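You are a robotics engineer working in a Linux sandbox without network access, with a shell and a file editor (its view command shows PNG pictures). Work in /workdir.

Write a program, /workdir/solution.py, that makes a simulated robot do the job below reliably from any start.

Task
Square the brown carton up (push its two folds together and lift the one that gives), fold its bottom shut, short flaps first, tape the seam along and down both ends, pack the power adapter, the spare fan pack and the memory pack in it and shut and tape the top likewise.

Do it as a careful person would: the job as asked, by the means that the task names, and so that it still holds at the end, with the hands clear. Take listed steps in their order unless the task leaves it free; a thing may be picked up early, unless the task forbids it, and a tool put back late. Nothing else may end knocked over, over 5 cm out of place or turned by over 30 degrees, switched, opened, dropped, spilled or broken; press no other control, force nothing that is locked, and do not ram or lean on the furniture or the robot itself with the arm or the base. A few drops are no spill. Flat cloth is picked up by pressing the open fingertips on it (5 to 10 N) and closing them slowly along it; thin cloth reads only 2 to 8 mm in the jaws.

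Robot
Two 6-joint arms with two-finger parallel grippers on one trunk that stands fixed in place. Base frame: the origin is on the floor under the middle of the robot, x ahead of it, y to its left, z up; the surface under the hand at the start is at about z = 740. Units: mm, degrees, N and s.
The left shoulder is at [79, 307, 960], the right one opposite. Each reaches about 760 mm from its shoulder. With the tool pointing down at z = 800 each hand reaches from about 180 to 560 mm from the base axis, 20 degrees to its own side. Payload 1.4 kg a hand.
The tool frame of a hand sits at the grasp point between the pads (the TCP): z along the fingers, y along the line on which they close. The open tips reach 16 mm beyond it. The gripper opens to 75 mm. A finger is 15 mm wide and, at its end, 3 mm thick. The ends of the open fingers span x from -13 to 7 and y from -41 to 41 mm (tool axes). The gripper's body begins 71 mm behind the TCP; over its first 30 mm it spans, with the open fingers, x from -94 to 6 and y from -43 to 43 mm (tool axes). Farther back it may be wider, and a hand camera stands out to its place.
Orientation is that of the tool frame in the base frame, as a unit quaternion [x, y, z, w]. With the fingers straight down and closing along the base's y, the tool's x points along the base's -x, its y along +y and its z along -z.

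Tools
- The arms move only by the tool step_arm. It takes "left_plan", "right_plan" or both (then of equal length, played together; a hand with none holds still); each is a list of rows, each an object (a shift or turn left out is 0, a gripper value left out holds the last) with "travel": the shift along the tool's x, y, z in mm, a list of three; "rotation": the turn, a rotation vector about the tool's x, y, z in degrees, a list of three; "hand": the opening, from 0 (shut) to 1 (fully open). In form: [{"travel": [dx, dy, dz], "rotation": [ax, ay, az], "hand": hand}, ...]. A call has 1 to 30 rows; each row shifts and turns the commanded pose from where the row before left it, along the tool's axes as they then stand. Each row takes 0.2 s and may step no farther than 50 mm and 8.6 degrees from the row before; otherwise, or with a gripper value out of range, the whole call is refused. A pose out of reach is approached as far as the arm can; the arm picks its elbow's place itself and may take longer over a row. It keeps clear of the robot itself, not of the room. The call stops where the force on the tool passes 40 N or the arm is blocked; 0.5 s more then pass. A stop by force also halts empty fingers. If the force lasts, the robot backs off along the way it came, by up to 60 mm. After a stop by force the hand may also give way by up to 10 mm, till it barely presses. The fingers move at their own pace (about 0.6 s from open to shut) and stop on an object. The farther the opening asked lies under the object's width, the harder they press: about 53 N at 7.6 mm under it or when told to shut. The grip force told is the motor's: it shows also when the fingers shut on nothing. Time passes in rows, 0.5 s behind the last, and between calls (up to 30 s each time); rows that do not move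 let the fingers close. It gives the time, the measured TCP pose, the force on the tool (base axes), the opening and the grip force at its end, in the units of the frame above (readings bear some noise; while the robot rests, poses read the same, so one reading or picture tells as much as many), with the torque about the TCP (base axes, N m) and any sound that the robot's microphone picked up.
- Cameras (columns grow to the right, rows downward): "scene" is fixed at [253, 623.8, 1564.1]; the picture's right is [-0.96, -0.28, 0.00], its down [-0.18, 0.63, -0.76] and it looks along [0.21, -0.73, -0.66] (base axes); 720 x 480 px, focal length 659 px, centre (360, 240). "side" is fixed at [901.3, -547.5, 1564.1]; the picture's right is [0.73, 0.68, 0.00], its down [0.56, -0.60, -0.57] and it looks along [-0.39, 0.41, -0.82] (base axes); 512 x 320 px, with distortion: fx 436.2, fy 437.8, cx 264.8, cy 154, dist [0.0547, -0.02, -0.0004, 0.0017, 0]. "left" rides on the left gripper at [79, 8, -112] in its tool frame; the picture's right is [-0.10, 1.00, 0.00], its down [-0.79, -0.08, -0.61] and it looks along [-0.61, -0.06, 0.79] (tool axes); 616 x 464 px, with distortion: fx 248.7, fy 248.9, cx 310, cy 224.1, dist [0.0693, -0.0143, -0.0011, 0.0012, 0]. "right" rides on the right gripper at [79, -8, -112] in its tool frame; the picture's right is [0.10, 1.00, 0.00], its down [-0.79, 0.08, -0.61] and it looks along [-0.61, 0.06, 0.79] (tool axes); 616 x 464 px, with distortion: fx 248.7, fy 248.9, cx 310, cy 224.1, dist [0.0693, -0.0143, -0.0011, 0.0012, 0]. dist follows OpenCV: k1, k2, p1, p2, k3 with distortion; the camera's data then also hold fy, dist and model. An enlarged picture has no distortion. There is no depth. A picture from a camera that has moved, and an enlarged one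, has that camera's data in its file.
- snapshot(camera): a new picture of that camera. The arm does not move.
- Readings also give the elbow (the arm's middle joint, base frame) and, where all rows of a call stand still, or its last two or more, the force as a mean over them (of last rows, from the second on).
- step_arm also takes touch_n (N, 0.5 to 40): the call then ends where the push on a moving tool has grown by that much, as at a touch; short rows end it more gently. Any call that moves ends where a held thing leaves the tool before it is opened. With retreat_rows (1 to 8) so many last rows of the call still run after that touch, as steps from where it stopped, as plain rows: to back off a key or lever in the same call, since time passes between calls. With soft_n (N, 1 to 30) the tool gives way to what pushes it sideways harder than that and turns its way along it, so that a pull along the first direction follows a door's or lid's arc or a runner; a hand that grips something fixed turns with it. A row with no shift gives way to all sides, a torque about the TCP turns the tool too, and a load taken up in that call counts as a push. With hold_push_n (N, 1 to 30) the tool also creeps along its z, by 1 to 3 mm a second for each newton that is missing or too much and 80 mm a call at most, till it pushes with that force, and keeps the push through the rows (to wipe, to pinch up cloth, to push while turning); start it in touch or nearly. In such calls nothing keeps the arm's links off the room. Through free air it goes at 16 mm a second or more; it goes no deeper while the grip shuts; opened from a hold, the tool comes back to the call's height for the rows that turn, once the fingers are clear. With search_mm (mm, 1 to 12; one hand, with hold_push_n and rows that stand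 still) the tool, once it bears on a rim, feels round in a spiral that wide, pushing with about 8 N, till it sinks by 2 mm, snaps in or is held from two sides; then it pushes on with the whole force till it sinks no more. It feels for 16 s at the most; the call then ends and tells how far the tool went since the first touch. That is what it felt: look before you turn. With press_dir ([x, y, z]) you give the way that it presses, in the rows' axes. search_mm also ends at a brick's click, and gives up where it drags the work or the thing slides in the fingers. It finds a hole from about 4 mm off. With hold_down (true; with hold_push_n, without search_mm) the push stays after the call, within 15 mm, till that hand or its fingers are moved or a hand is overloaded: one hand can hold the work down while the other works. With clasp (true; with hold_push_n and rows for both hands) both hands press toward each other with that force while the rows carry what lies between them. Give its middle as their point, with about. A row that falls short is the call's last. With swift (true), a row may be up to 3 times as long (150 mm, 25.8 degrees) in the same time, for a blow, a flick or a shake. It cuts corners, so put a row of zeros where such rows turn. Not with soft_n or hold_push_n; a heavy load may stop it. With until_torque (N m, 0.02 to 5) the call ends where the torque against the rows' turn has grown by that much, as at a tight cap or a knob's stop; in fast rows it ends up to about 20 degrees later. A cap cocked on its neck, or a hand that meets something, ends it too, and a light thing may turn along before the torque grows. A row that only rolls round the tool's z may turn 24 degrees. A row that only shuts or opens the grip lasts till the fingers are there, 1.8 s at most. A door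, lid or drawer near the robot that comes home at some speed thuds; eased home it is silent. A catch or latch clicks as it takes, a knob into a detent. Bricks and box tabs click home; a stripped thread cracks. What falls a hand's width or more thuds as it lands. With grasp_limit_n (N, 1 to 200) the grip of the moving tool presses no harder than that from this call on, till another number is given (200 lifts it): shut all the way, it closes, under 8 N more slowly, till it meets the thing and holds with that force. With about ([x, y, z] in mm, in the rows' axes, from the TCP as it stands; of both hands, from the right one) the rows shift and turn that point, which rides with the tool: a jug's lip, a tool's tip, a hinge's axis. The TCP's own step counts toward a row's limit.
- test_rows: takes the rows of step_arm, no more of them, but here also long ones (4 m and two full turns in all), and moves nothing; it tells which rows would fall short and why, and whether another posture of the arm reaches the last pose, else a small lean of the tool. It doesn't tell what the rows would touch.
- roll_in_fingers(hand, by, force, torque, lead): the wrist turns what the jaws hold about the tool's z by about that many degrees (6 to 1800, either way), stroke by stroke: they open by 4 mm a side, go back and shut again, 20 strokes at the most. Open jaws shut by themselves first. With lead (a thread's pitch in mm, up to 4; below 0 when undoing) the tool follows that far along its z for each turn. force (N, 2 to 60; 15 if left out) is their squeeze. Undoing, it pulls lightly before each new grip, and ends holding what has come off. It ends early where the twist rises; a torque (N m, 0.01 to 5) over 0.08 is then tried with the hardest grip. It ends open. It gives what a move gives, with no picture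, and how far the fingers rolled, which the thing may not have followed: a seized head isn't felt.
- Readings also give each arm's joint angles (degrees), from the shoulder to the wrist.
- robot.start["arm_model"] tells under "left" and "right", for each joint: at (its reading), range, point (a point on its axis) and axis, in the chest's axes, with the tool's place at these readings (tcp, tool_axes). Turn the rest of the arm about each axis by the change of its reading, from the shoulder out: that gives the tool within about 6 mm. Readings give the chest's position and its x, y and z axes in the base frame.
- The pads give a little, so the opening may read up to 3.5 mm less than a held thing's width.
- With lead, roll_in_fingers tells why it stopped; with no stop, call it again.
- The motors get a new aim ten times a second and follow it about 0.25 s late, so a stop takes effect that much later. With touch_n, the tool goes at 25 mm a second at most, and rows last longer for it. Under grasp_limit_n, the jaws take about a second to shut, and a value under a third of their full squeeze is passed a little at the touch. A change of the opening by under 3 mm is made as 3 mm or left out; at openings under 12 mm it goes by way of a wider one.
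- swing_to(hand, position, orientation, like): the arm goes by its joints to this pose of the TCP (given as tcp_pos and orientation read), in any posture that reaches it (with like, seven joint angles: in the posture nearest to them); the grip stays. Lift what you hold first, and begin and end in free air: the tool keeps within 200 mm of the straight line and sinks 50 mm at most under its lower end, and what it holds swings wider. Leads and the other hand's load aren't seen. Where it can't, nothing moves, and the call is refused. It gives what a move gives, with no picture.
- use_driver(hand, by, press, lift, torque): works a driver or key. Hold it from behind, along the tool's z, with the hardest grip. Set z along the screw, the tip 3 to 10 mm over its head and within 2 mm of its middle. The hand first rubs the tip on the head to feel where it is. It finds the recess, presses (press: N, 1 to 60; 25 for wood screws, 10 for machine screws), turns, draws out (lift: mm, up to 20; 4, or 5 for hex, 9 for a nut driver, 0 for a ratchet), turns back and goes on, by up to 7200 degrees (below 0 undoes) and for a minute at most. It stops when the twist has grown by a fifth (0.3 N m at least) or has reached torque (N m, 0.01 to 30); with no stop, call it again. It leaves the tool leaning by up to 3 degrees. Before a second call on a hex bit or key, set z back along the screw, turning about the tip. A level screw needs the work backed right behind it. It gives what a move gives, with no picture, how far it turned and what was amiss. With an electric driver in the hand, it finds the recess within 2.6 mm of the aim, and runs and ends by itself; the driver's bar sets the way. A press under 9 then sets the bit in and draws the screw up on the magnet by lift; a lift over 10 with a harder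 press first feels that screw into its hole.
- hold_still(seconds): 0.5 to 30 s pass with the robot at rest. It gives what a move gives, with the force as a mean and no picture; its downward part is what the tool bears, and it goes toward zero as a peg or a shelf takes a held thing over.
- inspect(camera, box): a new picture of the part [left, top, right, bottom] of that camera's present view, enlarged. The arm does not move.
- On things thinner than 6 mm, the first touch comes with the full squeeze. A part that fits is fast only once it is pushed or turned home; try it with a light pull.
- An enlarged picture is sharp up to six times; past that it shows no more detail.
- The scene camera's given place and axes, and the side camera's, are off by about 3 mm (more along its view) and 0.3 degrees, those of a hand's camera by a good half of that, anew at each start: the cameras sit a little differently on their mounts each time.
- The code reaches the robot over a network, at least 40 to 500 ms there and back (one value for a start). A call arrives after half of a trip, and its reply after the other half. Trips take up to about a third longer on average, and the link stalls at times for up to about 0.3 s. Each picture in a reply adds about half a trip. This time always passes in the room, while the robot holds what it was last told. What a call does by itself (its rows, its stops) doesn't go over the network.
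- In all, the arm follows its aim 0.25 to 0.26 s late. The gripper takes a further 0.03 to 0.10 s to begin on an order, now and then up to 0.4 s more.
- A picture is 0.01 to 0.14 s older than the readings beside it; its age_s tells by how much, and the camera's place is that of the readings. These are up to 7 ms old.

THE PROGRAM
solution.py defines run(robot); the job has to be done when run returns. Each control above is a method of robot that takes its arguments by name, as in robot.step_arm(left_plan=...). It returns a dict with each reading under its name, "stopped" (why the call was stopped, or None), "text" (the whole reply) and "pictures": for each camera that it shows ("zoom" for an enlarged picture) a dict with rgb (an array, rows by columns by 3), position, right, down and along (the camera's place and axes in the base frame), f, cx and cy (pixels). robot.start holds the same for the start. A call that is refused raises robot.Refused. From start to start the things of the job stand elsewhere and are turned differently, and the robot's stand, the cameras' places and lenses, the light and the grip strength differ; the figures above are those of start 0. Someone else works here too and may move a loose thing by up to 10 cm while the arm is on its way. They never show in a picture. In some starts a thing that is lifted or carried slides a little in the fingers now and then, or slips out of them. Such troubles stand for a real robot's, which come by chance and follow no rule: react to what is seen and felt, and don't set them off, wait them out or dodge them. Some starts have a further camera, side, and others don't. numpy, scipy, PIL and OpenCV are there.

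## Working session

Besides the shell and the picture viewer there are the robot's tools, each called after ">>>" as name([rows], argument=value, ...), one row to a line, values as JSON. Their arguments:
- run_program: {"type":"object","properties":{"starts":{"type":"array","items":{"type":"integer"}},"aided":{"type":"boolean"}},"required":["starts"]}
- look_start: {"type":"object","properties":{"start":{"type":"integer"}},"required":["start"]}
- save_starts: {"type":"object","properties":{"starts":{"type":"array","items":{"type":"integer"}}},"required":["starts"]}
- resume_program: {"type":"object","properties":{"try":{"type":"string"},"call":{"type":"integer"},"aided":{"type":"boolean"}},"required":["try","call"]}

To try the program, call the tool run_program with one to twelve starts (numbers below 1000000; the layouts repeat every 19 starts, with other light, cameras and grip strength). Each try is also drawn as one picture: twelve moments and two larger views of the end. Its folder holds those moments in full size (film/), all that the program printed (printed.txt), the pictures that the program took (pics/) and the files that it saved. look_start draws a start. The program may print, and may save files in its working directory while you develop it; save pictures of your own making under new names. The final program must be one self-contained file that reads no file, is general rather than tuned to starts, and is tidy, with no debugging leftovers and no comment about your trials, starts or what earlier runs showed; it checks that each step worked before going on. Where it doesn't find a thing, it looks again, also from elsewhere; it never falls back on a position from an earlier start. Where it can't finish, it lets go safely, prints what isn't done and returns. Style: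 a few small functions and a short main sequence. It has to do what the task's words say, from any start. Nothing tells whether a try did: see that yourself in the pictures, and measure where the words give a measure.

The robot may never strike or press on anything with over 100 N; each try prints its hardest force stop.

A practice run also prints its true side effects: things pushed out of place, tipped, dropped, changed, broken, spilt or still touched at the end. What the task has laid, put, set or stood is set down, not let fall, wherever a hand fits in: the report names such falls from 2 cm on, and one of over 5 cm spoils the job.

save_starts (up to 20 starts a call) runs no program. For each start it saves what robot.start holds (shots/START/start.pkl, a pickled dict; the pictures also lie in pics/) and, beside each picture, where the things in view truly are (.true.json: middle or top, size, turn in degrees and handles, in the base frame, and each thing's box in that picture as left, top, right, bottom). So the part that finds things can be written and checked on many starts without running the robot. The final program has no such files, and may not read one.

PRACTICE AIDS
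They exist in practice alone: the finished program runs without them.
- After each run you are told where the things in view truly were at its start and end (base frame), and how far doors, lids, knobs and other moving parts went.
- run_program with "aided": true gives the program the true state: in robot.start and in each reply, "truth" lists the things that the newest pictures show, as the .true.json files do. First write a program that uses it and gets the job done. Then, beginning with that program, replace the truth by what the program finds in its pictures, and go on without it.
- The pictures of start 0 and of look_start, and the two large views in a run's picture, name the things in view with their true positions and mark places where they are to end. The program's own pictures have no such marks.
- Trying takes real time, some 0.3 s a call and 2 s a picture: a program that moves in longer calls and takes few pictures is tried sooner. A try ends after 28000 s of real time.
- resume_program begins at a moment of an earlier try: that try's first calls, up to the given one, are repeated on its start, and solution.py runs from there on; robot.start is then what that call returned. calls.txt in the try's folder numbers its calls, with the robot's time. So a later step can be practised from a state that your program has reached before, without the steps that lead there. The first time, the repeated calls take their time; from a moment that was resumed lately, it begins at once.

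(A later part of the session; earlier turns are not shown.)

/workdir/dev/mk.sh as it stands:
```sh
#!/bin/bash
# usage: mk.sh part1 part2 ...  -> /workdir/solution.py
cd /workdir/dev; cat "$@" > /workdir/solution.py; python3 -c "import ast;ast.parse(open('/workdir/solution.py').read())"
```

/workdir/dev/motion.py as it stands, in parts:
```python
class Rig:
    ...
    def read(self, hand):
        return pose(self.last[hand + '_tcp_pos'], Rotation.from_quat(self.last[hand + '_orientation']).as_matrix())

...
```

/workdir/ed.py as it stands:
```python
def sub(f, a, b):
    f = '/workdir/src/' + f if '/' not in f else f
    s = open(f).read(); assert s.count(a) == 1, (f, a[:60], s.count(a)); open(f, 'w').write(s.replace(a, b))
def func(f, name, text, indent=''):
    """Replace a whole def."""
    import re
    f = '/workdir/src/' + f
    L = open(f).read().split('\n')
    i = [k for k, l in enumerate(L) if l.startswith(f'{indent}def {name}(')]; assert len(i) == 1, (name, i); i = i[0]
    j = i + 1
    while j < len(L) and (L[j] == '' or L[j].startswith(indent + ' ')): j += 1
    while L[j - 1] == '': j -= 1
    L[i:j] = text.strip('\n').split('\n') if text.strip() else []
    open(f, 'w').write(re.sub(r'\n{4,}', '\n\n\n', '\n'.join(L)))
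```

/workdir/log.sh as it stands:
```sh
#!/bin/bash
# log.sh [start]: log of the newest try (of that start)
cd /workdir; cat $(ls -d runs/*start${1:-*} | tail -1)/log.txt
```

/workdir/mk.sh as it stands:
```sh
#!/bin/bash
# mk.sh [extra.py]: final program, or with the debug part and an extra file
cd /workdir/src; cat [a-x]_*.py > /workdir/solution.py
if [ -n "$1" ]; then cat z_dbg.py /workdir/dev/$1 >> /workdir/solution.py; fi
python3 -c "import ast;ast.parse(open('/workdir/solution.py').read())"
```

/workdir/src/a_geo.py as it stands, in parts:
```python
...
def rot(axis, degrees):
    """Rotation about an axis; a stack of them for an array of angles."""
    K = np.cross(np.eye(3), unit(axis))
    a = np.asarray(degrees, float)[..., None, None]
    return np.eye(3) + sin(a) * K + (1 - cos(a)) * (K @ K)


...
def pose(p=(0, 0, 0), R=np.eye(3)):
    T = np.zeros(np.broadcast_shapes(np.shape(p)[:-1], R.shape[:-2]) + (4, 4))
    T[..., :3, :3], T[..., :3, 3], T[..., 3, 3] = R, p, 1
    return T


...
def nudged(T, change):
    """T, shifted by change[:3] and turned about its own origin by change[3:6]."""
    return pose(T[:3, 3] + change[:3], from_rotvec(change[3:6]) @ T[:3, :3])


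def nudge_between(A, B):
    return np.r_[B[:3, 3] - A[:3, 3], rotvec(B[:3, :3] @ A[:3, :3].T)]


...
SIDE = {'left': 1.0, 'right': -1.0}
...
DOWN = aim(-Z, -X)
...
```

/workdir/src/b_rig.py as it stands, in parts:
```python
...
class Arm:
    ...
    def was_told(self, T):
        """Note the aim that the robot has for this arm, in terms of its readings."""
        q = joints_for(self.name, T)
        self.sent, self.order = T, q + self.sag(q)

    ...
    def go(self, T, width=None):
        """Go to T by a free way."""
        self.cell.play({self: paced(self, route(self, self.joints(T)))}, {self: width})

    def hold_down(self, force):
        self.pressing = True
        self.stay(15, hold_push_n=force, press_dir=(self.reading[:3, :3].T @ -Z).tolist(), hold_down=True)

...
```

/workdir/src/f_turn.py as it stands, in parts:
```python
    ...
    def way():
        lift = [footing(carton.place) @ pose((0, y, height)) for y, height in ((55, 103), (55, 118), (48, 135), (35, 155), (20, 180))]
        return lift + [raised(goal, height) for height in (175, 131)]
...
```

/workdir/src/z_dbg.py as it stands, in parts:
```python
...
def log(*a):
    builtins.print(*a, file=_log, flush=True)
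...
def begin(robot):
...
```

```bash
cd /workdir && awk '/CHECKPOINT standing/{p=1} /CHECKPOINT shut /{p=0} p' runs/092_start111/log.txt | cut -c1-130 | head -90; echo ======; cat dev/fake.py
```

```text
CHECKPOINT standing 113 t 240.1
see61 scene carton NO
see62 right carton 0.99/86 d6.1 at [482.4 -77.4 868.9] [ 5.  0.  1.  1. -1. -0. -1. -1.  1.]
see63 scene carton 0.89/183 d3.5 at [483.3 -76.7 868.8] [ 5.  1.  1.  1.  1. -0. -1.  0.  1.]
see64 right carton 0.96/198 d2.5 at [483.  -76.1 868.7] [ 5.  0.  1. -1.  0. -0. -1.  0.  1.]
[120] r 133,17,108 F0,1,0 | 
[121] r 68,18,52 F-1,-2,5 | 
[122] r 108,15,157 F0,-3,1 | 
see65 scene carton 0.91/170 d3.4 at [487.4 -80.5 868.7] [ 3. 92.  2. -0. -0. -0. -1. -0.  1.]
see66 right carton 0.99/123 d3.0 at [487.9 -81.1 868.7] [ 3. 92.  3. -1. -0. -0. -1. -0.  1.]
see67 scene carton 0.94/145 d3.1 at [487.8 -80.9 868.6] [ 3. 92.  3. -2. -0.  0. -1. -0.  1.]
see68 right carton 0.95/194 d1.8 at [487.8 -81.1 868.6] [ 3. 92.  1. -2. -0.  0. -1. -0.  0.]
[128] r -129,14,106 F-1,-2,1 | 
[129] r -59,13,47 F-1,-2,5 | 
[130] r -103,14,156 F2,4,-2 | 
see69 scene carton 0.99/165 d3.4 at [485.8 -78.  868.6] [ 2. 92. 42. -1. -0.  0. -1. -0.  0.]
see70 right carton 0.93/167 d2.0 at [485.9 -79.2 868.8] [ 2. 92. 43. -2. -0.  0. -1.  0.  0.]
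see71 left carton 0.92/133 d2.3 at [484.7 -80.9 868.4] [ 2. 92. 43. -1. -1.  0. -1.  1.  0.]
see72 scene carton 0.99/170 d2.7 at [485.6 -79.1 868.4] [ 2. 92. 43. -1. -1.  0. -1.  1.  0.]
see73 right carton 0.91/202 d1.6 at [485.8 -79.4 868.6] [ 2. 92. 44. -1. -1. -0. -1.  1.  0.]
[138] r -93,-22,113 F0,-1,1 | 
[139] r -56,-17,35 F-1,-1,4 | 
[141] l 58,97,129 F1,0,0 | 
[143] l 53,54,110 F10,4,20 | 
[144] r -57,11,51 F-1,-4,11 | 
[145] l 100,39,154 F-2,-1,0 | 
[147] l 53,-102,127 F0,0,0 | 
[149] l 68,-17,26 F0,1,7 | 
[150] l 98,-41,151 F0,0,-1 | 
[151] r -57,50,144 F1,2,-2 | 
see74 scene carton 0.93/148 d3.4 at [498.6 -67.8 868.5] [-2. 90. 85. 50. -1.  0. -0.  1.  0.]
see75 right carton 0.97/200 d1.5 at [498.3 -68.7 868.3] [-2. 92. 43.  1. -2.  0. -0.  2.  0.]
see76 left carton 0.73/154 d1.7 at [497.4 -70.  868.3] [-2. 92. 54.  1. -2. -0. -0.  2.  0.]
see77 scene carton 0.98/173 d2.6 at [498.  -68.7 868.1] [-2. 92. 54.  1. -2. -0.  0.  2.  0.]
see78 right carton 0.85/180 d1.9 at [498.  -68.1 868.1] [-2. 92. 54.  1. -2. -0. -0.  2.  0.]
[159] r -94,-22,111 F0,3,-1 | 
[160] r -53,-16,34 F0,1,3 | 
[162] l 52,99,130 F1,0,0 | 
[163] l 47,53,113 F9,5,20 | 
[164] r -57,4,51 F0,-9,8 | 
[165] l 98,39,155 F-2,-1,1 | 
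[167] l 61,-102,127 F2,1,0 | 
[169] l 70,-14,27 F0,0,6 | 
[170] l 101,-41,153 F-2,-1,0 | 
[171] r -61,50,145 F-1,-2,1 | 
see79 scene carton 0.96/135 d3.5 at [510.3 -60.9 868.1] [-2. 92. 54.  1.  0. -0.  0.  2.  0.]
see80 right carton 0.97/209 d1.3 at [510.2 -60.5 867.9] [-2. 92. 54.  1. -0. -0.  0.  2.  0.]
see81 scene carton 0.97/100 d3.0 at [510.2 -60.2 867.8] [-2. 92. 54.  1.  0. -0.  0.  2.  0.]
see82 left carton 0.92/54 d2.7 at [510.1 -60.3 867.7] [-2. 92. 61.  1. -0. -0.  0.  2.  0.]
see83 right carton 1.00/142 d1.8 at [509.7 -61.8 868. ] [-2. 92. 62.  1. -1. -0.  1.  3.  0.]
[180] l 111,-10,-18 F5,-2,-1 r -114,1,-27 F-8,0,0 | 
[181] l 150,1,35 F1,0,-1 r -145,0,31 F-5,-3,0 | 
see84 left carton 0.74/164 d2.9 at [486.  -84.7 869.1] [ 1. 92. 62.  1. -2. -2. -1.  3.  0.]
see85 left carton 0.92/143 d2.1 at [485.5 -86.7 869.1] [ 2. 92. 62.  1. -1. -2. -1.  2.  2.]
see86 scene carton 0.98/167 d3.2 at [486.3 -84.4 868.9] [ 2. 92. 62.  1. -1. -2.  0.  2.  1.]
see87 right carton 0.95/196 d2.0 at [486.5 -83.4 868.7] [ 2. 92. 62.  1. -1. -2.  0.  2.  5.]
[191] r -94,-21,113 F1,0,0 | 
[192] r -54,-17,33 F-1,-1,5 | 
[194] l 60,98,129 F0,0,1 | 
[196] l 51,52,112 F9,3,20 | 
[197] r -56,6,49 F1,-1,6 | 
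[198] l 101,40,155 F0,1,0 | 
[200] l 53,-100,129 F1,1,0 | 
      [201] stopped in row 30 (left hand): the arm was blocked (hand on something outside); the commanded pose is now the measured
TROUBLE a move was stopped: stopped in row 30 (left hand): the arm was blocked (hand on something outside); the comman < fold_long
[201] l 46,-62,134 F0,-2,2 | 
PRINT Trouble: a move was stopped: stopped in row 30 (left hand): the arm was blocked (hand on something outside); the commanded p
[202] l 64,-40,181 F-1,0,-1 | 
[203] r -53,42,119 F-2,-2,2 | 
see88 left carton 0.88/160 d1.7 at [501.6 -85.5 868.7] [ 2. 92. 62. -0.  1. -3.  0.  2.  5.]
see89 scene carton NO
see90 right carton 0.99/81 d6.0 at [501.6 -84.1 868.7] [ 2. 92. 62. -0.  1. -3.  1.  2.  5.]
see91 left carton 0.78/149 d2.0 at [501.2 -85.3 868.7] [ 2. 92. 55.  1.  1. -2.  1.  2.  5.]
see92 scene carton 0.98/174 d3.1 at [502.9 -82.4 868.6] [ 2. 92. 55.  1.  1. -2.  1.  3.  5.]
see93 right carton 0.93/177 d2.3 at [502.8 -82.  868.7] [ 2. 92. 55.  1.  1. -2.  0.  3.  5.]
[216] r -96,-22,110 F0,0,0 | 
[217] r -58,-16,39 F0,4,2 | 
[219] l 61,102,133 F1,0,1 | 
[221] l 57,61,111 F10,4,19 | 
[222] r -55,13,44 F2,0,6 | 
[223] l 101,44,158 F-1,-1,0 | 
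[225] l 53,-96,131 F1,0,0 | 
[227] l 71,-10,30 F0,0,5 | 
[228] l 99,-36,158 F-2,-1,0 | 
[229] r -59,49,142 F0,0,0 | 
see94 scene carton 0.93/152 d3.3 at [509.8 -80.5 868.6] [-1. 90. 85. 50.  1. -2.  1.  3.  5.]
see95 right carton 0.97/195 d1.3 at [509.3 -81.  868.6] [-1. 92. 55. -0. -0. -1.  1.  3.  5.]
see96 left carton 0.84/139 d1.6 at [509.3 -84.5 868.5] [-1. 92. 55. -0.  0. -2.  1.  3.  5.]
see97 scene carton 0.97/177 d2.6 at [509.4 -81.1 868.3] [-1. 92. 55. -0.  0. -1.  1.  3.  5.]
see98 right carton 0.91/170 d1.9 at [509.5 -81.7 868.6] [-1. 92. 55. -0.  0. -1.  1.  3.  5.]
======
"""Ideal robot and ideal looks for reach and clearance checks."""
exec(open('/workdir/dev/lib.py').read())
class Ideal:
    Refused=RuntimeError
    def __init__(s,start):
        s.start=start; s.T={h:pose(start[h+'_tcp_pos'],Rotation.from_quat(start[h+'_orientation']).as_matrix()) for h in SIDE}; s.w={h:75 for h in SIDE}; s.rows=s.calls=s.pics=0; s.cell=None
    def reply(s):
        r=dict(stopped=None,text='heard: rip, rip, rip, snap',pictures=s.start['pictures'],time=0)
        for h in SIDE:
            T=s.T[h]
            if s.cell and s.cell.arms[h].held is not None:
                a=s.cell.arms[h]; q=joints_for(h,T); T=link_frames(h,q+a.sag(q))[-1]
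            r.update({h+'_tcp_pos':T[:3,3].tolist(),h+'_orientation':Rotation.from_matrix(T[:3,:3]).as_quat(),h+'_gripper_width':s.w[h],h+'_wrist_force':[0,0,0],h+'_torque':[0,0,0]})
        return r
    def step_arm(s,left_plan=None,right_plan=None,**k):
        s.calls+=1; s.rows+=len(left_plan or right_plan)
        for h,p in (('left',left_plan),('right',right_plan)):
            for r in p or []:
                assert np.linalg.norm(r['travel'])<=50 and np.linalg.norm(r['rotation'])<=8.6,r
                s.T[h]=s.T[h]@pose(r['travel'],from_rotvec(r['rotation']))
                if 'hand' in r: s.w[h]=r['hand']*75
        return s.reply()
    def snapshot(s,camera): s.pics+=1; return s.reply()
    def hold_still(s,seconds): return s.reply()
def ideal_cell(s):
    st=load(f'/workdir/shots/{s}/start.pkl'); r=Ideal(st); c=Cell(r); r.cell=c; T=things(s)
    b=np.array(T['grey work board']['centre'],float); t=T.get('brown carton',{'centre':b+(-30,75,0),'yaw':-90})
    true={c.board:flat_pose(b[0],b[1],TOP,0),c.gun:flat_pose(b[0]-4,b[1]-308,777,6),
          c.carton:flat_pose(*t['centre'][:2],TOP,t['yaw']+90)@pose((0,0,3.5),LYING)@pose((-75,-2.6,0))}
    for p in c.packs:
        t=T[{'fan pack':'spare fan pack'}.get(p.name,p.name)]; true[p]=lying_at(p,*t['centre'][:2],t['yaw']+90)
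    def see(view,thing,near=None,reach=0):
        thing.guesses=[]
        if thing in true: thing.place=true.pop(thing)
        c.belief.reset(thing,np.full(6+len(thing.values),0.5)); return 1.0
    c.see=see; c.prepared=lambda e,p:None
    return c
```

```bash
cd /workdir && awk '/CHECKPOINT packed/{p=1} /CHECKPOINT shut2 /{p=0} p' runs/092_start102/log.txt | cut -c1-130 | head -60; echo ======;  awk '/CHECKPOINT standing/{p=1} /CHECKPOINT shut /{p=0} p' runs/092_start102/log.txt | cut -c1-130 | head -70
```

```text
CHECKPOINT packed 359 t 878.4
see116 scene carton 0.90/64 d4.4 at [ 422.9 -114.5  794.4] [-1. -1.  1.  6. -1. 90. 90. 88. 91.]
see117 right carton 0.87/103 d3.3 at [ 421.4 -113.   794.4] [-1. -1.  1.  6. -1. 90. 90. 88. 91.]
see118 scene carton 0.91/64 d3.7 at [ 422.9 -114.4  794.4] [-1. -1.  1.  6. -1. 90. 90. 88. 91.]
see119 right carton 0.84/110 d4.3 at [ 422.6 -113.5  794.4] [-1. -0.  1.  6. -1. 90. 90. 88. 91.]
[366] r 134,17,106 F1,2,0 | 
[367] r 105,15,98 F6,-2,21 | 
[368] r 106,16,155 F1,2,-1 | 
see120 scene carton 0.98/53 d6.7 at [ 433.2 -123.8  794.5] [-2. 30.  1.  4. -1. 90. 90. 88. 91.]
see121 right carton 0.79/111 d1.5 at [ 431.9 -122.4  794.5] [-4. 30.  1.  4. -1. 90. 90. 88. 91.]
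see122 scene carton 0.95/62 d3.7 at [ 433.5 -125.5  794.6] [-4. 30.  1.  4. -1. 90. 90. 88. 91.]
see123 right carton 0.74/105 d2.1 at [ 434.5 -127.3  794.6] [-3. 30. -3.  5. -1. 90. 90. 88. 91.]
[374] r 128,24,100 F0,1,0 w75 | 
[375] r 100,19,36 F0,-1,8 w75 | 
[376] r 99,24,150 F-1,-3,0 w75 | 
see124 scene carton 0.92/61 d3.5 at [ 434.3 -126.6  794.5] [-3. 30. -3.  5. -1. 90. 90. 88. 91.]
see125 right carton 0.75/148 d1.5 at [ 434.5 -126.9  794.6] [-3. 29. -3.  5. -1. 90. 90. 88. 90.]
see126 scene carton 0.92/61 d3.4 at [ 434.4 -126.7  794.6] [-3. 29. -3.  5. -1. 90. 90. 88. 90.]
see127 right carton 0.73/104 d1.8 at [ 434.8 -127.6  794.5] [-3. 29. -3.  5. -1. 90. 90. 88. 90.]
[382] r 129,24,101 F-1,2,-1 w75 | 
[383] r 99,21,36 F1,3,10 w75 | 
[384] r 100,23,150 F-1,3,-1 w75 | 
see128 scene carton 0.89/58 d3.4 at [ 434.6 -126.9  794.5] [-3. 29. -3.  5. -1. 90. 90. 88. 90.]
see129 right carton 0.71/140 d1.4 at [ 434.5 -126.8  794.6] [-3. 29. -3.  5. -1. 90. 90. 88. 90.]
see130 scene carton 0.90/57 d3.4 at [ 434.6 -126.9  794.6] [-3. 29. -3.  5. -1. 90. 90. 88. 90.]
see131 right carton 0.76/125 d1.5 at [ 434.7 -127.2  794.7] [-3. 29. -3.  6. -1. 90. 90. 88. 90.]
[390] r 127,22,103 F0,0,0 w75 | 
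[391] r 99,21,36 F1,1,10 w75 | 
[392] r 100,24,151 F0,2,-2 w75 | 
see132 scene carton 0.92/57 d3.4 at [ 434.7 -127.1  794.7] [-3. 29. -3.  5. -1. 90. 90. 88. 90.]
see133 right carton 0.74/143 d1.4 at [ 434.6 -127.   794.7] [-3. 29. -3.  6. -1. 90. 90. 88. 90.]
see134 scene carton 0.92/56 d3.4 at [ 434.7 -127.   794.7] [-3. 29. -3.  6. -1. 90. 90. 88. 90.]
see135 right carton 0.76/125 d1.5 at [ 434.8 -127.2  794.8] [-3. 29. -3.  6. -1. 90. 90. 88. 90.]
[398] r 128,22,103 F0,0,0 w75 | 
[399] r 99,21,36 F0,0,11 w75 | 
[400] r 101,23,151 F0,-3,2 w75 | 
see136 scene carton 0.92/57 d3.4 at [ 434.8 -127.1  794.8] [-3. 29. -3.  6. -1. 90. 90. 88. 90.]
see137 right carton 0.75/143 d1.4 at [ 434.6 -126.7  794.8] [-3. 29. -3.  6. -1. 90. 90. 88. 90.]
see138 scene carton 0.92/56 d3.4 at [ 434.9 -127.1  794.8] [-3. 29. -3.  6. -1. 90. 90. 88. 90.]
see139 right carton 0.77/127 d1.4 at [ 434.9 -127.2  794.8] [-3. 29. -2.  6. -1. 90. 90. 88. 90.]
[406] r 128,23,102 F-1,0,1 w75 | 
[407] r 99,20,36 F1,0,10 w75 | 
[408] r 100,18,35 F-1,2,17 w75 | 
[409] r 98,16,34 F0,7,16 w54 | 
[410] r 113,14,31 F-1,1,15 w34 | 
[411] r 104,14,28 F1,2,7 w74 | 
[412] r 99,23,150 F0,1,-1 w74 | 
see140 scene carton 0.89/55 d4.7 at [ 435.  -126.9  794.8] [-3.  0.  0. -1.  0. 90. 90. 88. 90.]
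see141 right carton 0.99/198 d1.7 at [ 436.5 -128.2  794.7] [ -1. -11.   1.  -2.  -1.  90.  90.  88.  90.]
see142 scene carton 0.89/58 d3.3 at [ 436.6 -128.6  794.7] [ -1. -11.   1.  -2.  -1.  90.  90.  88.  90.]
see143 right carton NO
[418] r 134,16,107 F0,0,1 | 
[419] r 115,15,108 F5,-1,23 | 
[420] r 110,15,156 F0,0,0 | 
see144 scene carton 0.92/59 d4.6 at [ 437.  -129.1  794.7] [-1. 30.  1.  1. -1. 90. 90. 89. 90.]
see145 right carton NO
see146 scene carton 0.92/60 d4.4 at [ 437.1 -129.1  794.6] [-1. 30.  1.  1. -1. 90. 90. 89. 90.]
see147 right carton 0.91/131 d2.1 at [ 437.1 -129.   794.5] [-1. 30. -1.  1. -3. 90. 90. 89. 90.]
[426] r 128,23,101 F0,1,-1 w75 | 
[427] r 102,21,36 F1,0,10 w75 | 
======
CHECKPOINT standing 82 t 180.9
see40 scene carton 1.00/72 d4.3 at [ 425.5 -116.9  868.7] [14. -1.  1.  1.  1. -2. -0.  1.  0.]
see41 right carton 0.90/95 d4.6 at [ 425.7 -115.9  868.7] [14. -1.  1.  1.  1. -2. -0.  1. -0.]
see42 scene carton 0.99/71 d4.0 at [ 425.6 -116.7  868.7] [14. -1.  1.  1.  1. -2. -0.  1. -0.]
see43 right carton 0.96/226 d2.5 at [ 424.7 -115.4  869. ] [14. -1.  1. -0.  3. -1. -0.  1.  0.]
[89] r 135,14,107 F0,3,-1 | 
[90] r 79,15,62 F2,0,8 | 
[91] r 108,15,158 F-1,0,-1 | 
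see44 scene carton 0.92/60 d6.0 at [ 449.9 -144.   869. ] [13. 92. 85. 50.  0. -1. -0.  1.  0.]
see45 right carton 0.81/109 d7.3 at [ 448.6 -135.3  869. ] [ 7. 92. 85. 50.  5. -2. -0.  1.  1.]
see46 left carton NO
see47 left carton 0.74/130 d2.1 at [ 446.8 -140.1  869. ] [ 7. 92. 85. 50.  2. -1. -0.  1.  1.]
see48 scene carton NO
see49 right carton NO
see50 right carton 0.74/115 d2.7 at [ 445.9 -137.6  868.7] [ 6. 92. 85. 50.  2. -1. -0.  1.  1.]
[104] r -98,-22,114 F2,3,-1 | 
[105] r -56,-22,35 F0,-1,2 | 
[107] l 65,99,129 F0,0,1 | 
[109] l 44,45,109 F3,4,16 | 
[110] r -60,-4,57 F0,-4,7 | 
[111] l 102,43,157 F-2,0,0 | 
[113] l 45,-97,131 F0,0,0 | 
[115] l 84,-24,14 F3,0,6 | 
[116] l 93,-38,156 F-1,0,0 | 
[117] r -54,49,148 F-2,-3,1 | 
see51 scene carton 0.82/112 d4.3 at [ 491.7 -151.6  868.7] [ 8.  0. -1.  0. -6. -1. -0.  1.  1.]
see52 right carton 0.87/167 d4.0 at [ 492.1 -148.9  868.1] [11. 21. -1. -2. -6. -1. -0.  2.  1.]
see53 scene carton 0.77/65 d4.6 at [ 492.7 -152.1  868.2] [11. 21. -1. -2. -6. -1. -0.  2.  1.]
see54 left carton 1.00/33 d5.3 at [ 492.3 -151.1  868.6] [11. 21. -1. -3. -6. -1. -0.  2.  1.]
see55 right carton 0.83/136 d2.3 at [ 492.7 -149.3  868.8] [11. 21. -1. -3. -5. -0.  1.  2.  1.]
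[127] l 110,-3,-19 F5,0,0 r -119,-1,-23 F-6,1,0 | 
[128] l 149,2,35 F-1,-1,-1 r -148,-1,32 F-1,-1,0 | 
see56 left carton 0.95/142 d2.6 at [ 423.9 -122.2  868.9] [11. 21. -1. -2. -2. -1.  1.  2.  2.]
see57 scene carton 0.97/68 d4.3 at [ 424.  -121.1  868.9] [11. 21. -0. -2. -2. -1.  1.  2.  4.]
see58 right carton 0.99/245 d1.9 at [ 424.5 -119.5  868.6] [11. 20. -0. -3. -1. -1.  1.  2.  6.]
[136] r 132,15,107 F0,-2,1 | 
[137] r 83,13,63 F5,2,8 | 
[138] r 106,15,157 F0,0,0 | 
see59 scene carton 0.97/65 d4.8 at [ 436.8 -138.2  868.8] [ 9. 30. -1. -2. -6.  0.  1.  2.  6.]
see60 right carton 0.95/208 d2.1 at [ 436.5 -138.6  868.7] [ 6. 23. -1. -4.  0. -1.  1.  2.  7.]
see61 scene carton 1.00/68 d3.6 at [ 436.5 -139.1  868.7] [ 6. 23. -1. -4.  0. -1.  1.  2.  7.]
see62 right carton 0.98/190 d2.1 at [ 436.7 -139.2  868.8] [ 6. 23.  1. -4.  0. -1.  1.  2.  7.]
[144] r 134,21,104 F-1,-2,1 w75 | 
[145] r 98,22,25 F1,1,3 w75 | 
[146] r 98,20,9 F1,0,4 w75 | 
[147] r 93,20,1 F-1,-1,1 w46 | 
      [148] stopped in row 8 (right hand): the held thing left the tool; the commanded pose is now the measured one
[149] r 111,20,-2 F-1,1,1 w10 | 
[150] r 100,22,8 F-1,0,1 w75 | 
[151] r 102,21,151 F0,1,-1 w75 | 
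see63 scene carton 1.00/65 d4.8 at [ 440.8 -136.5  868.8] [ 5. 92.  1. -4.  0. -1.  1.  2.  7.]
see64 right carton 0.95/181 d2.5 at [ 439.2 -133.9  868.9] [ 3. 95.  0. -4.  1. -0.  1.  3.  7.]
see65 scene carton 1.00/66 d3.6 at [ 439.2 -134.   868.9] [ 3. 95.  0. -4.  1. -1.  1.  3.  7.]
see66 right carton 0.92/211 d1.5 at [ 439.7 -136.3  868.7] [ 2. 95. -0. -2. -1. -1.  1.  1.  6.]
[157] r -130,14,109 F0,0,2 | 
[158] r -61,11,49 F-1,-1,6 | 
[159] r -105,16,154 F0,0,0 | 
see67 scene carton 1.00/66 d4.7 at [ 435.2 -132.3  868.6] [ 2. 95. 42. -4.  1. -2.  1.  1.  7.]
see68 right carton 0.93/222 d1.4 at [ 435.2 -131.7  868.6] [ 2. 99. 41. -2. -1. -1.  1.  0.  7.]
see69 left carton 0.97/166 d2.1 at [ 433.3 -135.3  868.4] [ 2. 98. 41. -2. -2. -1.  1.  0.  7.]
see70 scene carton 0.99/108 d3.0 at [ 435.1 -132.1  868.3] [ 2. 98. 41. -2. -2. -1.  1.  0.  7.]
see71 right carton 0.75/142 d1.8 at [ 434.9 -131.7  868.6] [ 2. 99. 41. -2. -2. -1.  1.  0.  7.]
[167] r -95,-22,113 F-1,-3,2 | 
[168] r -57,-20,40 F-2,-1,4 | 
[170] l 59,99,128 F-1,-1,0 | 
[172] l 57,19,50 F-1,0,8 | 
[173] r -53,29,48 F-1,-1,11 | 
[174] l 100,41,155 F-2,0,0 | 
[176] l 51,-98,127 F0,1,0 | 
[178] l 55,-20,50 F0,0,8 | 
```

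```bash
cd /workdir && for d in runs/08[5-9]* runs/09[0-2]*; do echo -n "${d#runs/}: "; grep -E "^\[[0-9]+\] l [4-7][0-9],-?(8|9|10|11)[0-9],1[23][0-9] " $d/log.txt | awk '{printf "%s  ", $3}' | cut -c1-120; echo; done | grep -v ": $"
```

```text
086_start13: 55,98,127  51,-96,128  52,97,130  55,-101,129  

086_start40: 60,99,127  57,-93,129  55,97,132  54,-100,133  

086_start41: 59,101,129  51,-93,129  56,100,126  55,-98,127  

086_start45: 58,102,129  52,-91,130  48,98,129  47,-100,129  

086_start8: 56,98,128  52,-98,129  54,98,128  54,-99,129  

089_start47: 58,99,129  51,-99,128  

089_start57: 55,100,128  53,-95,129  53,99,128  53,-98,128  

089_start58: 58,100,125  53,-95,128  49,98,130  55,-98,129  

089_start61: 57,99,127  50,-96,127  52,98,126  56,-97,128  

089_start62: 53,97,128  50,-97,128  52,96,130  55,-100,131  

089_start69: 51,100,126  44,-97,129  47,98,129  53,-98,127  

090_start47: 60,96,129  53,-100,130  

090_start71: 55,97,128  48,-98,128  50,98,126  51,-102,129  

090_start72: 54,95,129  55,-99,129  53,97,130  53,-100,129  

090_start73: 60,96,129  53,-100,129  

090_start74: 56,99,124  54,-97,125  52,98,131  54,-102,128  53,98,130  52,-98,127  55,100,131  54,-98,130  56,100,127  67,-102,130  5

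090_start75: 60,98,128  56,-95,127  54,97,129  54,-100,128  

091_start47: 57,97,129  50,-97,129  48,96,136  58,-104,133  

091_start73: 60,95,127  52,-102,127  49,85,125  59,-110,123  

091_start74: 54,99,127  54,-97,126  55,98,128  53,-99,125  

091_start75: 58,99,126  56,-98,127  54,99,129  54,-100,128  

091_start76: 53,97,128  52,-100,127  50,94,134  52,-105,132  

091_start77: 57,98,129  53,-97,128  52,100,130  58,-98,129  

092_start100: 56,99,128  53,-98,129  55,97,134  57,-102,136  55,98,135  57,-101,137  54,97,136  57,-100,136  54,97,137  57,-100,138  5

092_start101: 57,99,128  53,-98,129  52,97,134  55,-101,132  

092_start102: 65,99,129  45,-97,131  59,99,128  51,-98,127  

092_start103: 60,101,129  51,-97,128  53,98,134  57,-100,133  

092_start104: 61,100,129  50,-99,128  56,98,130  55,-101,127  

092_start105: 56,99,130  54,-99,132  

092_start106: 59,98,128  51,-100,127  51,95,128  54,-102,128  

092_start111: 58,97,129  53,-102,127  52,99,130  61,-102,127  60,98,129  53,-100,129  61,102,133  53,-96,131  57,102,132  59,-96,133  
grep: runs/088_start47/log.txt: No such file or directory
```

```bash
cd /workdir && grep -l swing_to runs/*/calls.txt dev/*.py 2>/dev/null | head; ls dev | tr '\n' ' '; ls runs/092_start100 | grep -v "^s[0-9]"; head -5 runs/092_start100/calls.txt | cut -c1-200; cat dev/x1.py 2>/dev/null | head -30
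```

```text
an.py body.py cam.py cart.py core.py crop.py dbg.py dry.py e1.py e10.py e11.py e12.py e13.py e14.py e15.py e16.py e17.py e18.py e19.py e2.py e20.py e21.py e22.py e23.py e24.py e25.py e26.py e27.py e28.py e29.py e3.py e30.py e31.py e32.py e33.py e34.py e35.py e4.py e5.py e6.py e7.py e8.py e9.py fake.py fitgun.py geom.py gunx.py layouts.py lib.py mk.sh motion.py plan.py replay.py src_bak_072 t.py t10.py t11.py t12.py t13.py t14.py t15.py t16.py t17.py t18.py t19.py t2.py t20.py t21.py t22.py t23.py t24.py t25.py t26.py t27.py t28.py t29.py t3.py t30.py t31.py t32.py t33.py t34.py t35.py t4.py t5.py t6.py t7.py t8.py t9.py t_ik.py vis.py x1.py x2.py x3.py x3a.py x4.py calls.txt
cp_end.pkl
cp_home.pkl
cp_pack1.pkl
cp_pack2.pkl
cp_packed.pkl
cp_room.pkl
cp_shut.pkl
cp_shut2.pkl
cp_standing.pkl
cp_surveyed.pkl
cp_taped.pkl
cp_taped2.pkl
cp_turned.pkl
film
film.png
log.txt
pics
printed.txt
solution.py
1 0.2 s snapshot
2 2.5 s step_arm
3 5.0 s step_arm
4 5.2 s snapshot
5 9.2 s step_arm
def run(robot):
    cell = begin(robot)
    try:
        survey(cell); checkpoint(cell, 'surveyed')
        for t in cell.packs: find(cell.left, t)
        find(cell.right, cell.gun)
        log(cell.left.errors, cell.right.errors)
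    except Exception: log(traceback.format_exc())
```

```bash
cd /workdir && cat > dev/x5.py <<'EOF'
def run(robot):
    cell = begin(robot)
    try:
        for arm in (cell.left, cell.right):
            s = SIDE[arm.name]
            tour = [pose((430, 60 * s, 900), rot(X, -35 * s) @ DOWN), pose((520, 300 * s, 900), rot(Y, -30) @ DOWN), pose((330, 150 * s, 950), rot(Z, -70 * s) @ DOWN)]
            def round_trip(tag):
                for T in tour:
                    arm.go(T); log(tag, arm.name, nudge_between(arm.sent, arm.reading))
                arm.go(pose((290, 400 * s, 990), rot(Z, 20 * s) @ DOWN)); log(tag, 'rest', nudge_between(arm.sent, arm.reading))
            round_trip('exact')
            arm.was_told(nudged(arm.sent, np.array([3, -2, 2, 1.5, -1, 1.5])))
            round_trip('off')
            t0 = cell.last['time']
            cell.last = cell.robot.swing_to(hand=arm.name, position=arm.sent[:3, 3].tolist(), orientation=Rotation.from_matrix(arm.sent[:3, :3]).as_quat().tolist(), like=cell.last[arm.name + '_joint angles'])
            log(cell.last['text'], cell.last.keys(), cell.last['time'] - t0); log('after', nudge_between(arm.sent, arm.reading))
            round_trip('swung')
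    except Exception: log(traceback.format_exc()); log(cell.last.keys())
EOF
./mk.sh x5.py
```

```text
(no output)
```

>>> run_program(starts=[0])

```text
start 0: the program ran to its end; ended at 81 s after 26 calls; force stops 0; side effects: none; picture: runs/093_start0/film.png
truly, at the start (base frame, mm): brown carton middle [474.0, -205.0, 750.0], turned -90.0 degrees; power adapter middle [619.0, -30.0, 763.0], turned -39.0 degrees; brown carton inside top [434.0, -205.0, 826.0], turned -90.0 degrees; spare fan pack middle [492.0, 3.0, 761.0], turned -49.0 degrees; memory pack middle [507.0, 146.0, 758.0], turned -27.0 degrees; brown carton back bottom flap middle [391.0, -355.0, 759.0], turned to 0.0 degrees (shut 90.0, open 0.0); brown carton front bottom flap middle [390.0, -205.0, 750.0], turned to 0.0 degrees (shut 90.0, open 0.0); brown carton left bottom flap middle [394.0, -170.0, 756.0], turned to 0.0 degrees (shut 90.0, open 0.0); brown carton back wall middle [474.0, -355.0, 759.0], turned to 178.0 degrees (shut 90.0, open 0.0); grey work board middle [504.0, -280.0, 744.0], turned -90.0 degrees; brown carton left wall middle [474.0, -170.0, 756.0], turned to 2.0 degrees (shut 90.0, open 0.0); brown carton back top flap middle [558.0, -355.0, 759.0], turned to 0.0 degrees (shut 90.0, open 0.0); brown carton front top flap middle [558.0, -205.0, 750.0], turned to 0.0 degrees (shut 90.0, open 0.0); brown carton left top flap middle [554.0, -170.0, 756.0], turned to 0.0 degrees (shut 90.0, open 0.0); red tape gun middle [501.0, -589.0, 777.0], turned 6.0 degrees
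truly, at the end (base frame, mm): brown carton middle [474.0, -205.0, 750.0], turned -90.0 degrees; power adapter middle [619.0, -30.0, 763.0], turned -39.0 degrees; brown carton inside top [434.0, -205.0, 826.0], turned -90.0 degrees; spare fan pack middle [492.0, 3.0, 761.0], turned -49.0 degrees; memory pack middle [507.0, 146.0, 758.0], turned -27.0 degrees; brown carton back bottom flap middle [391.0, -355.0, 759.0], turned to 0.0 degrees (shut 90.0, open 0.0); brown carton back wall middle [474.0, -355.0, 759.0], turned to 178.0 degrees (shut 90.0, open 0.0); brown carton front bottom flap middle [390.0, -205.0, 750.0], turned to 0.0 degrees (shut 90.0, open 0.0); brown carton left bottom flap middle [394.0, -170.0, 756.0], turned to 0.0 degrees (shut 90.0, open 0.0); grey work board middle [504.0, -280.0, 744.0], turned -90.0 degrees; brown carton back top flap middle [558.0, -355.0, 759.0], turned to 0.0 degrees (shut 90.0, open 0.0); red tape gun middle [501.0, -589.0, 777.0], turned 6.0 degrees; brown carton left wall middle [474.0, -170.0, 756.0], turned to 2.0 degrees (shut 90.0, open 0.0); brown carton front top flap middle [558.0, -205.0, 750.0], turned to 0.0 degrees (shut 90.0, open 0.0); brown carton left top flap middle [554.0, -170.0, 756.0], turned to 0.0 degrees (shut 90.0, open 0.0)
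truly, parts that move: brown carton back bottom flap turns from 90 (shut) to 0 (open) degrees: 0 at the start, 0 to 0 on the way, 0 at the end; brown carton front bottom flap turns from 90 (shut) to 0 (open) degrees: 0 at the start, 0 to 0 on the way, 0 at the end; brown carton left bottom flap turns from 90 (shut) to 0 (open) degrees: 0 at the start, 0 to 0 on the way, 0 at the end; brown carton back wall turns from 90 (shut) to 0 (open) degrees: 178 at the start, 178 to 178 on the way, 178 at the end; brown carton left wall turns from 90 (shut) to 0 (open) degrees: 2 at the start, 2 to 2 on the way, 2 at the end; brown carton back top flap turns from 90 (shut) to 0 (open) degrees: 0 at the start, 0 to 0 on the way, 0 at the end; brown carton front top flap turns from 90 (shut) to 0 (open) degrees: 0 at the start, 0 to 0 on the way, 0 at the end; brown carton left top flap turns from 90 (shut) to 0 (open) degrees: 0 at the start, 0 to 0 on the way, 0 at the end
```

```bash
cd /workdir && ./log.sh 0 | cut -c1-400
```

```text
exact left [-0.2  1.3  1.2  0.2 -0.4 -0. ]
exact left [-1.  -2.  -2.4 -0.4  0.3  0. ]
exact left [ 0.4  0.9 -2.1  0.1  0.4  0.2]
exact rest [ 0.9 -0.2 -0.5  0.  -0.4 -0.3]
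off left [-15.   -1.4   6.5  -1.    0.5  -1.7]
off left [-8.3 -7.9 -4.1 -2.   1.3 -1.7]
off left [-10.6   0.9   2.   -1.6   1.1  -0.9]
off rest [-1.5  3.1 -2.4 -1.6  0.7 -1.9]
time: 27.6
left_tcp_pos: [289.7, 401.3, 989.9]
left_orientation: [-0.173, 0.985, 0.002, 0.001]
left_wrist_force: [2.2, 1.7, 1.1]
left_torque: [-0.05, 0.05, -0.04]
left_gripper_width: 75.0
left_grip_force: 0.0
left_joint angles: [-23.1, 4.8, 0.0, 97.3, 77.8, 90.2, -3.2]
left_elbow: [99.0, 316.9, 1223.0]
right_tcp_pos: [336.0, -292.7, 960.8]
right_orientation: [0.0, 1.0, 0.003, 0.005]
right_wrist_force: [0.4, -0.2, -0.5]
right_torque: [0.02, -0.02, -0.02]
right_gripper_width: 75.0
right_grip_force: 0.1
right_joint angles: [1.2, 10.0, 0.0, 97.9, 71.5, 89.8, 1.2]
right_elbow: [126.0, -299.1, 1219.9]
chest position: [0.1, 0.2, 960.3]
chest axes: [[1.0, 0.0, 0.0], [0.0, 1.0, 0.0], [0.0, 0.0, 1.0]] dict_keys(['stopped', 'text', 'time', 'left_tcp_pos', 'left_orientation', 'left_wrist_force', 'left_torque', 'left_gripper_width', 'left_grip_force', 'left_joint angles', 'left_elbow', 'right_tcp_pos', 'right_orientation', 'right_wrist_force', 'right_torque', 'right_gripper_width', 'right_grip_force', 'right_joint angles', 'right_elbo
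after [-0.1  0.7 -0.6 -0.3  0.1 -0.1]
swung left [-1.3  0.2  0.5  0.4 -0.  -0. ]
swung left [-0.1 -1.5 -1.6 -0.3  0.4 -0.3]
swung left [ 0.5  0.2 -1.4 -0.  -0.1  0.4]
swung rest [ 2.2  0.4 -0.5  0.  -0.4 -0.6]
exact right [-1.  -1.9  0.  -0.5 -0.4  0.1]
exact right [-0.8  1.7 -1.9  0.2  0.8  0.1]
exact right [-0.1  1.1 -1.3 -0.1  0.1 -0.4]
exact rest [ 1.3 -0.7 -0.3 -0.2 -0.3  0.6]
off right [  2.   -5.9 -13.4  -2.1   0.9  -1.4]
off right [-3.5 -4.  -9.7 -1.4  1.4 -1.3]
off right [  2.5  -1.5 -11.5  -2.    1.4  -1.6]
off rest [-1.7  1.8 -2.8 -1.5  0.9 -0.9]
time: 67.9
left_tcp_pos: [291.2, 401.4, 989.8]
left_orientation: [-0.17, 0.985, 0.004, 0.006]
left_wrist_force: [0.9, -0.7, 0.5]
left_torque: [0.02, -0.03, -0.02]
left_gripper_width: 75.0
left_grip_force: 0.1
left_joint angles: [-22.9, 4.6, 0.0, 97.5, 77.2, 90.3, -3.3]
left_elbow: [98.1, 316.1, 1223.0]
right_tcp_pos: [289.0, -399.7, 989.7]
right_orientation: [0.174, 0.985, -0.007, 0.001]
right_wrist_force: [-0.7, 0.8, -0.2]
right_torque: [-0.03, 0.01, -0.01]
right_gripper_width: 75.0
right_grip_force: 0.1
right_joint angles: [-22.5, 4.5, 0.0, 97.7, 77.6, 90.8, -2.6]
right_elbow: [98.0, -316.0, 1223.0]
chest position: [0.1, 0.2, 960.3]
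chest axes: [[1.0, 0.0, 0.0], [0.0, 1.0, 0.0], [0.0, 0.0, 1.0]] dict_keys(['stopped', 'text', 'time', 'left_tcp_pos', 'left_orientation', 'left_wrist_force', 'left_torque', 'left_gripper_width', 'left_grip_force', 'left_joint angles', 'left_elbow', 'right_tcp_pos', 'right_orientation', 'right_wrist_force', 'right_torque', 'right_gripper_width', 'right_grip_force', 'right_joint angles', 'right_elbo
after [-0.8  0.9 -0.8 -0.3  0.2 -0. ]
swung right [ 0.4 -2.5  1.1 -0.2  0.1 -0.3]
swung right [ 0.4  1.6 -1.6  0.4  0.4  0.1]
swung right [ 1.3  0.4 -1.   0.2 -0.1 -0.6]
swung rest [ 1.5 -1.6 -0.5 -0.  -0.3  0.8]
```

```bash
cd /workdir && cat > /tmp/e.py <<'EOF'
exec(open('/workdir/ed.py').read())
sub('b_rig.py', '''    def hold_down(self, force):''', '''    def anchor(self):
        """Tell the robot the noted aim outright. As rows only tell steps, an error in that aim would last and grow with the way."""
        robot = self.cell.robot
        with contextlib.suppress(robot.Refused):
            self.cell.last = robot.swing_to(hand=self.name, position=self.sent[:3, 3].tolist(), like=self.cell.last[self.name + '_joint angles'],
                                            orientation=Rotation.from_matrix(self.sent[:3, :3]).as_quat().tolist())

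    def hold_down(self, force):''')
func('e_look.py', 'rest', '''
def rest(arm):
    """Go out of the way."""
    arm.go(pose((290, 400 * SIDE[arm.name], 990), rot(Z, 20 * SIDE[arm.name]) @ DOWN))
    arm.anchor()
''')
EOF
python3 /tmp/e.py; grep -n "rest(.*,.*)" src/*.py | grep -v "for arm"
cat > dev/x5.py <<'EOF'
def run(robot):
    cell = begin(robot)
    try:
        arm = cell.right; s = -1
        tour = [pose((430, 60 * s, 900), rot(X, -35 * s) @ DOWN), pose((520, 300 * s, 900), rot(Y, -30) @ DOWN), pose((330, 150 * s, 950), rot(Z, -70 * s) @ DOWN)]
        for k in range(12):
            arm.go(tour[k % 3], 30); log(k, nudge_between(arm.sent, arm.reading), cell.last['time'])
            rest(cell.left); log('    ', nudge_between(arm.sent, arm.reading), nudge_between(cell.left.sent, cell.left.reading), cell.last['time'], cell.last['stopped'], arm.width)
    except Exception: log(traceback.format_exc()); log(cell.last.keys())
EOF
./mk.sh x5.py
```

```text
(no output)
```

>>> run_program(starts=[0], aided=true)

```text
start 0: the program ran to its end; ended at 65 s after 36 calls; force stops 0; side effects: none; picture: runs/094_start0/film.png
truly, at the start (base frame, mm): brown carton middle [474.0, -205.0, 750.0], turned -90.0 degrees; power adapter middle [619.0, -30.0, 763.0], turned -39.0 degrees; brown carton inside top [434.0, -205.0, 826.0], turned -90.0 degrees; spare fan pack middle [492.0, 3.0, 761.0], turned -49.0 degrees; memory pack middle [507.0, 146.0, 758.0], turned -27.0 degrees; brown carton back bottom flap middle [391.0, -355.0, 759.0], turned to 0.0 degrees (shut 90.0, open 0.0); brown carton front bottom flap middle [390.0, -205.0, 750.0], turned to 0.0 degrees (shut 90.0, open 0.0); brown carton left bottom flap middle [394.0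, -170.0, 756.0], turned to 0.0 degrees (shut 90.0, open 0.0); brown carton back wall middle [474.0, -355.0, 759.0], turned to 178.0 degrees (shut 90.0, open 0.0); grey work board middle [504.0, -280.0, 744.0], turned -90.0 degrees; brown carton left wall middle [474.0, -170.0, 756.0], turned to 2.0 degrees (shut 90.0, open 0.0); brown carton back top flap middle [558.0, -355.0, 759.0], turned to 0.0 degrees (shut 90.0, open 0.0); brown carton front top flap middle [558.0, -205.0, 750.0], turned to 0.0 degrees (shut 90.0, open 0.0); brown carton left top flap middle [554.0, -170.0, 756.0], turned to 0.0 degrees (shut 90.0, open 0.0); red tape gun middle [501.0, -589.0, 777.0], turned 6.0 degrees
truly, at the end (base frame, mm): brown carton middle [474.0, -205.0, 750.0], turned -90.0 degrees; power adapter middle [619.0, -30.0, 763.0], turned -39.0 degrees; brown carton inside top [434.0, -205.0, 826.0], turned -90.0 degrees; spare fan pack middle [492.0, 3.0, 761.0], turned -49.0 degrees; memory pack middle [507.0, 146.0, 758.0], turned -27.0 degrees; brown carton left bottom flap middle [394.0, -170.0, 756.0], turned to 0.0 degrees (shut 90.0, open 0.0); brown carton front bottom flap middle [390.0, -205.0, 750.0], turned to 0.0 degrees (shut 90.0, open 0.0); brown carton left wall middle [474.0, -170.0, 756.0], turned to 2.0 degrees (shut 90.0, open 0.0); brown carton back bottom flap middle [391.0, -355.0, 759.0], turned to 0.0 degrees (shut 90.0, open 0.0); grey work board middle [504.0, -280.0, 744.0], turned -90.0 degrees; brown carton left top flap middle [554.0, -170.0, 756.0], turned to 0.0 degrees (shut 90.0, open 0.0); brown carton front top flap middle [558.0, -205.0, 750.0], turned to 0.0 degrees (shut 90.0, open 0.0); brown carton back wall middle [474.0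, -355.0, 759.0], turned to 178.0 degrees (shut 90.0, open 0.0); brown carton back top flap middle [558.0, -355.0, 759.0], turned to 0.0 degrees (shut 90.0, open 0.0)
truly, parts that move: brown carton back bottom flap turns from 90 (shut) to 0 (open) degrees: 0 at the start, 0 to 0 on the way, 0 at the end; brown carton front bottom flap turns from 90 (shut) to 0 (open) degrees: 0 at the start, 0 to 0 on the way, 0 at the end; brown carton left bottom flap turns from 90 (shut) to 0 (open) degrees: 0 at the start, 0 to 0 on the way, 0 at the end; brown carton back wall turns from 90 (shut) to 0 (open) degrees: 178 at the start, 178 to 178 on the way, 178 at the end; brown carton left wall turns from 90 (shut) to 0 (open) degrees: 2 at the start, 2 to 2 on the way, 2 at the end; brown carton back top flap turns from 90 (shut) to 0 (open) degrees: 0 at the start, 0 to 0 on the way, 0 at the end; brown carton front top flap turns from 90 (shut) to 0 (open) degrees: 0 at the start, 0 to 0 on the way, 0 at the end; brown carton left top flap turns from 90 (shut) to 0 (open) degrees: 0 at the start, 0 to 0 on the way, 0 at the end
```

```bash
cd /workdir && ./log.sh 0 | cut -c1-400
```

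```text
0 [-1.4 -1.2  1.  -0.2 -0.1  0. ] 2.8
     [-1.4 -1.3  1.  -0.2 -0.1  0. ] [ 0.2 -0.7 -2.1 -0.1  0.3 -0.3] 5.3 None 29.6
1 [ 0.6  2.7 -2.   0.2  0.6  0.1] 8.2
     [ 0.5  2.7 -2.   0.2  0.6  0.1] [ 0.3 -0.6 -1.9  0.   0.2 -0.2] 10.4 None 29.6
2 [ 0.4  1.4 -2.2 -0.   0.2 -0.6] 13.7
     [ 0.4  1.5 -2.2 -0.   0.2 -0.6] [ 0.4 -0.5 -1.8  0.   0.2 -0.2] 15.9 None 29.6
3 [-1.3 -0.2  0.9 -0.3 -0.1  0.1] 19.4
     [-1.2  0.1  1.  -0.3 -0.1  0.1] [ 0.5 -0.5 -1.6  0.   0.2 -0.2] 21.6 None 29.6
4 [-1.1  2.3 -1.7  0.2  0.6  0.2] 24.4
     [-1.2  2.1 -1.7  0.2  0.6  0.2] [ 0.5 -0.3 -1.4  0.1  0.1 -0.2] 26.7 None 29.6
5 [ 0.1  0.4 -1.1 -0.   0.2 -0.4] 30.0
     [ 0.1  0.4 -1.1  0.   0.1 -0.4] [ 0.5 -0.3 -1.3  0.1  0.1 -0.2] 32.1 None 29.6
6 [-2.3 -0.8  0.1 -0.3 -0.5  0.4] 35.6
     [-2.2 -0.8  0.2 -0.3 -0.5  0.4] [ 0.6 -0.2 -1.2  0.1  0.1 -0.2] 37.8 None 29.6
7 [-0.9  1.3 -1.6  0.2  0.8  0.2] 40.7
     [-1.   1.2 -1.6  0.2  0.8  0.2] [ 0.6 -0.2 -1.1  0.1  0.1 -0.2] 42.9 None 29.6
8 [ 0.3 -0.4 -1.   0.1  0.2 -0.6] 46.1
     [ 0.3 -0.3 -1.1  0.1  0.2 -0.6] [ 0.7 -0.2 -1.   0.1 -0.  -0.2] 48.2 None 29.6
9 [-2.5 -1.4  1.4 -0.4 -0.2  0.3] 51.7
     [-2.4 -1.5  1.4 -0.4 -0.2  0.3] [ 0.7 -0.1 -0.9  0.1 -0.  -0.2] 53.9 None 29.6
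10 [-1.2  1.  -1.9  0.4  0.8  0.2] 56.8
     [-1.2  1.  -2.   0.4  0.8  0.1] [ 0.8 -0.2 -0.9  0.1 -0.  -0.2] 59.0 None 29.6
11 [ 0.  -0.5 -0.8  0.2  0.1 -0.4] 62.3
     [ 0.  -0.5 -0.8  0.   0.1 -0.4] [ 0.8 -0.2 -0.9  0.1 -0.  -0.2] 64.5 None 29.6
```

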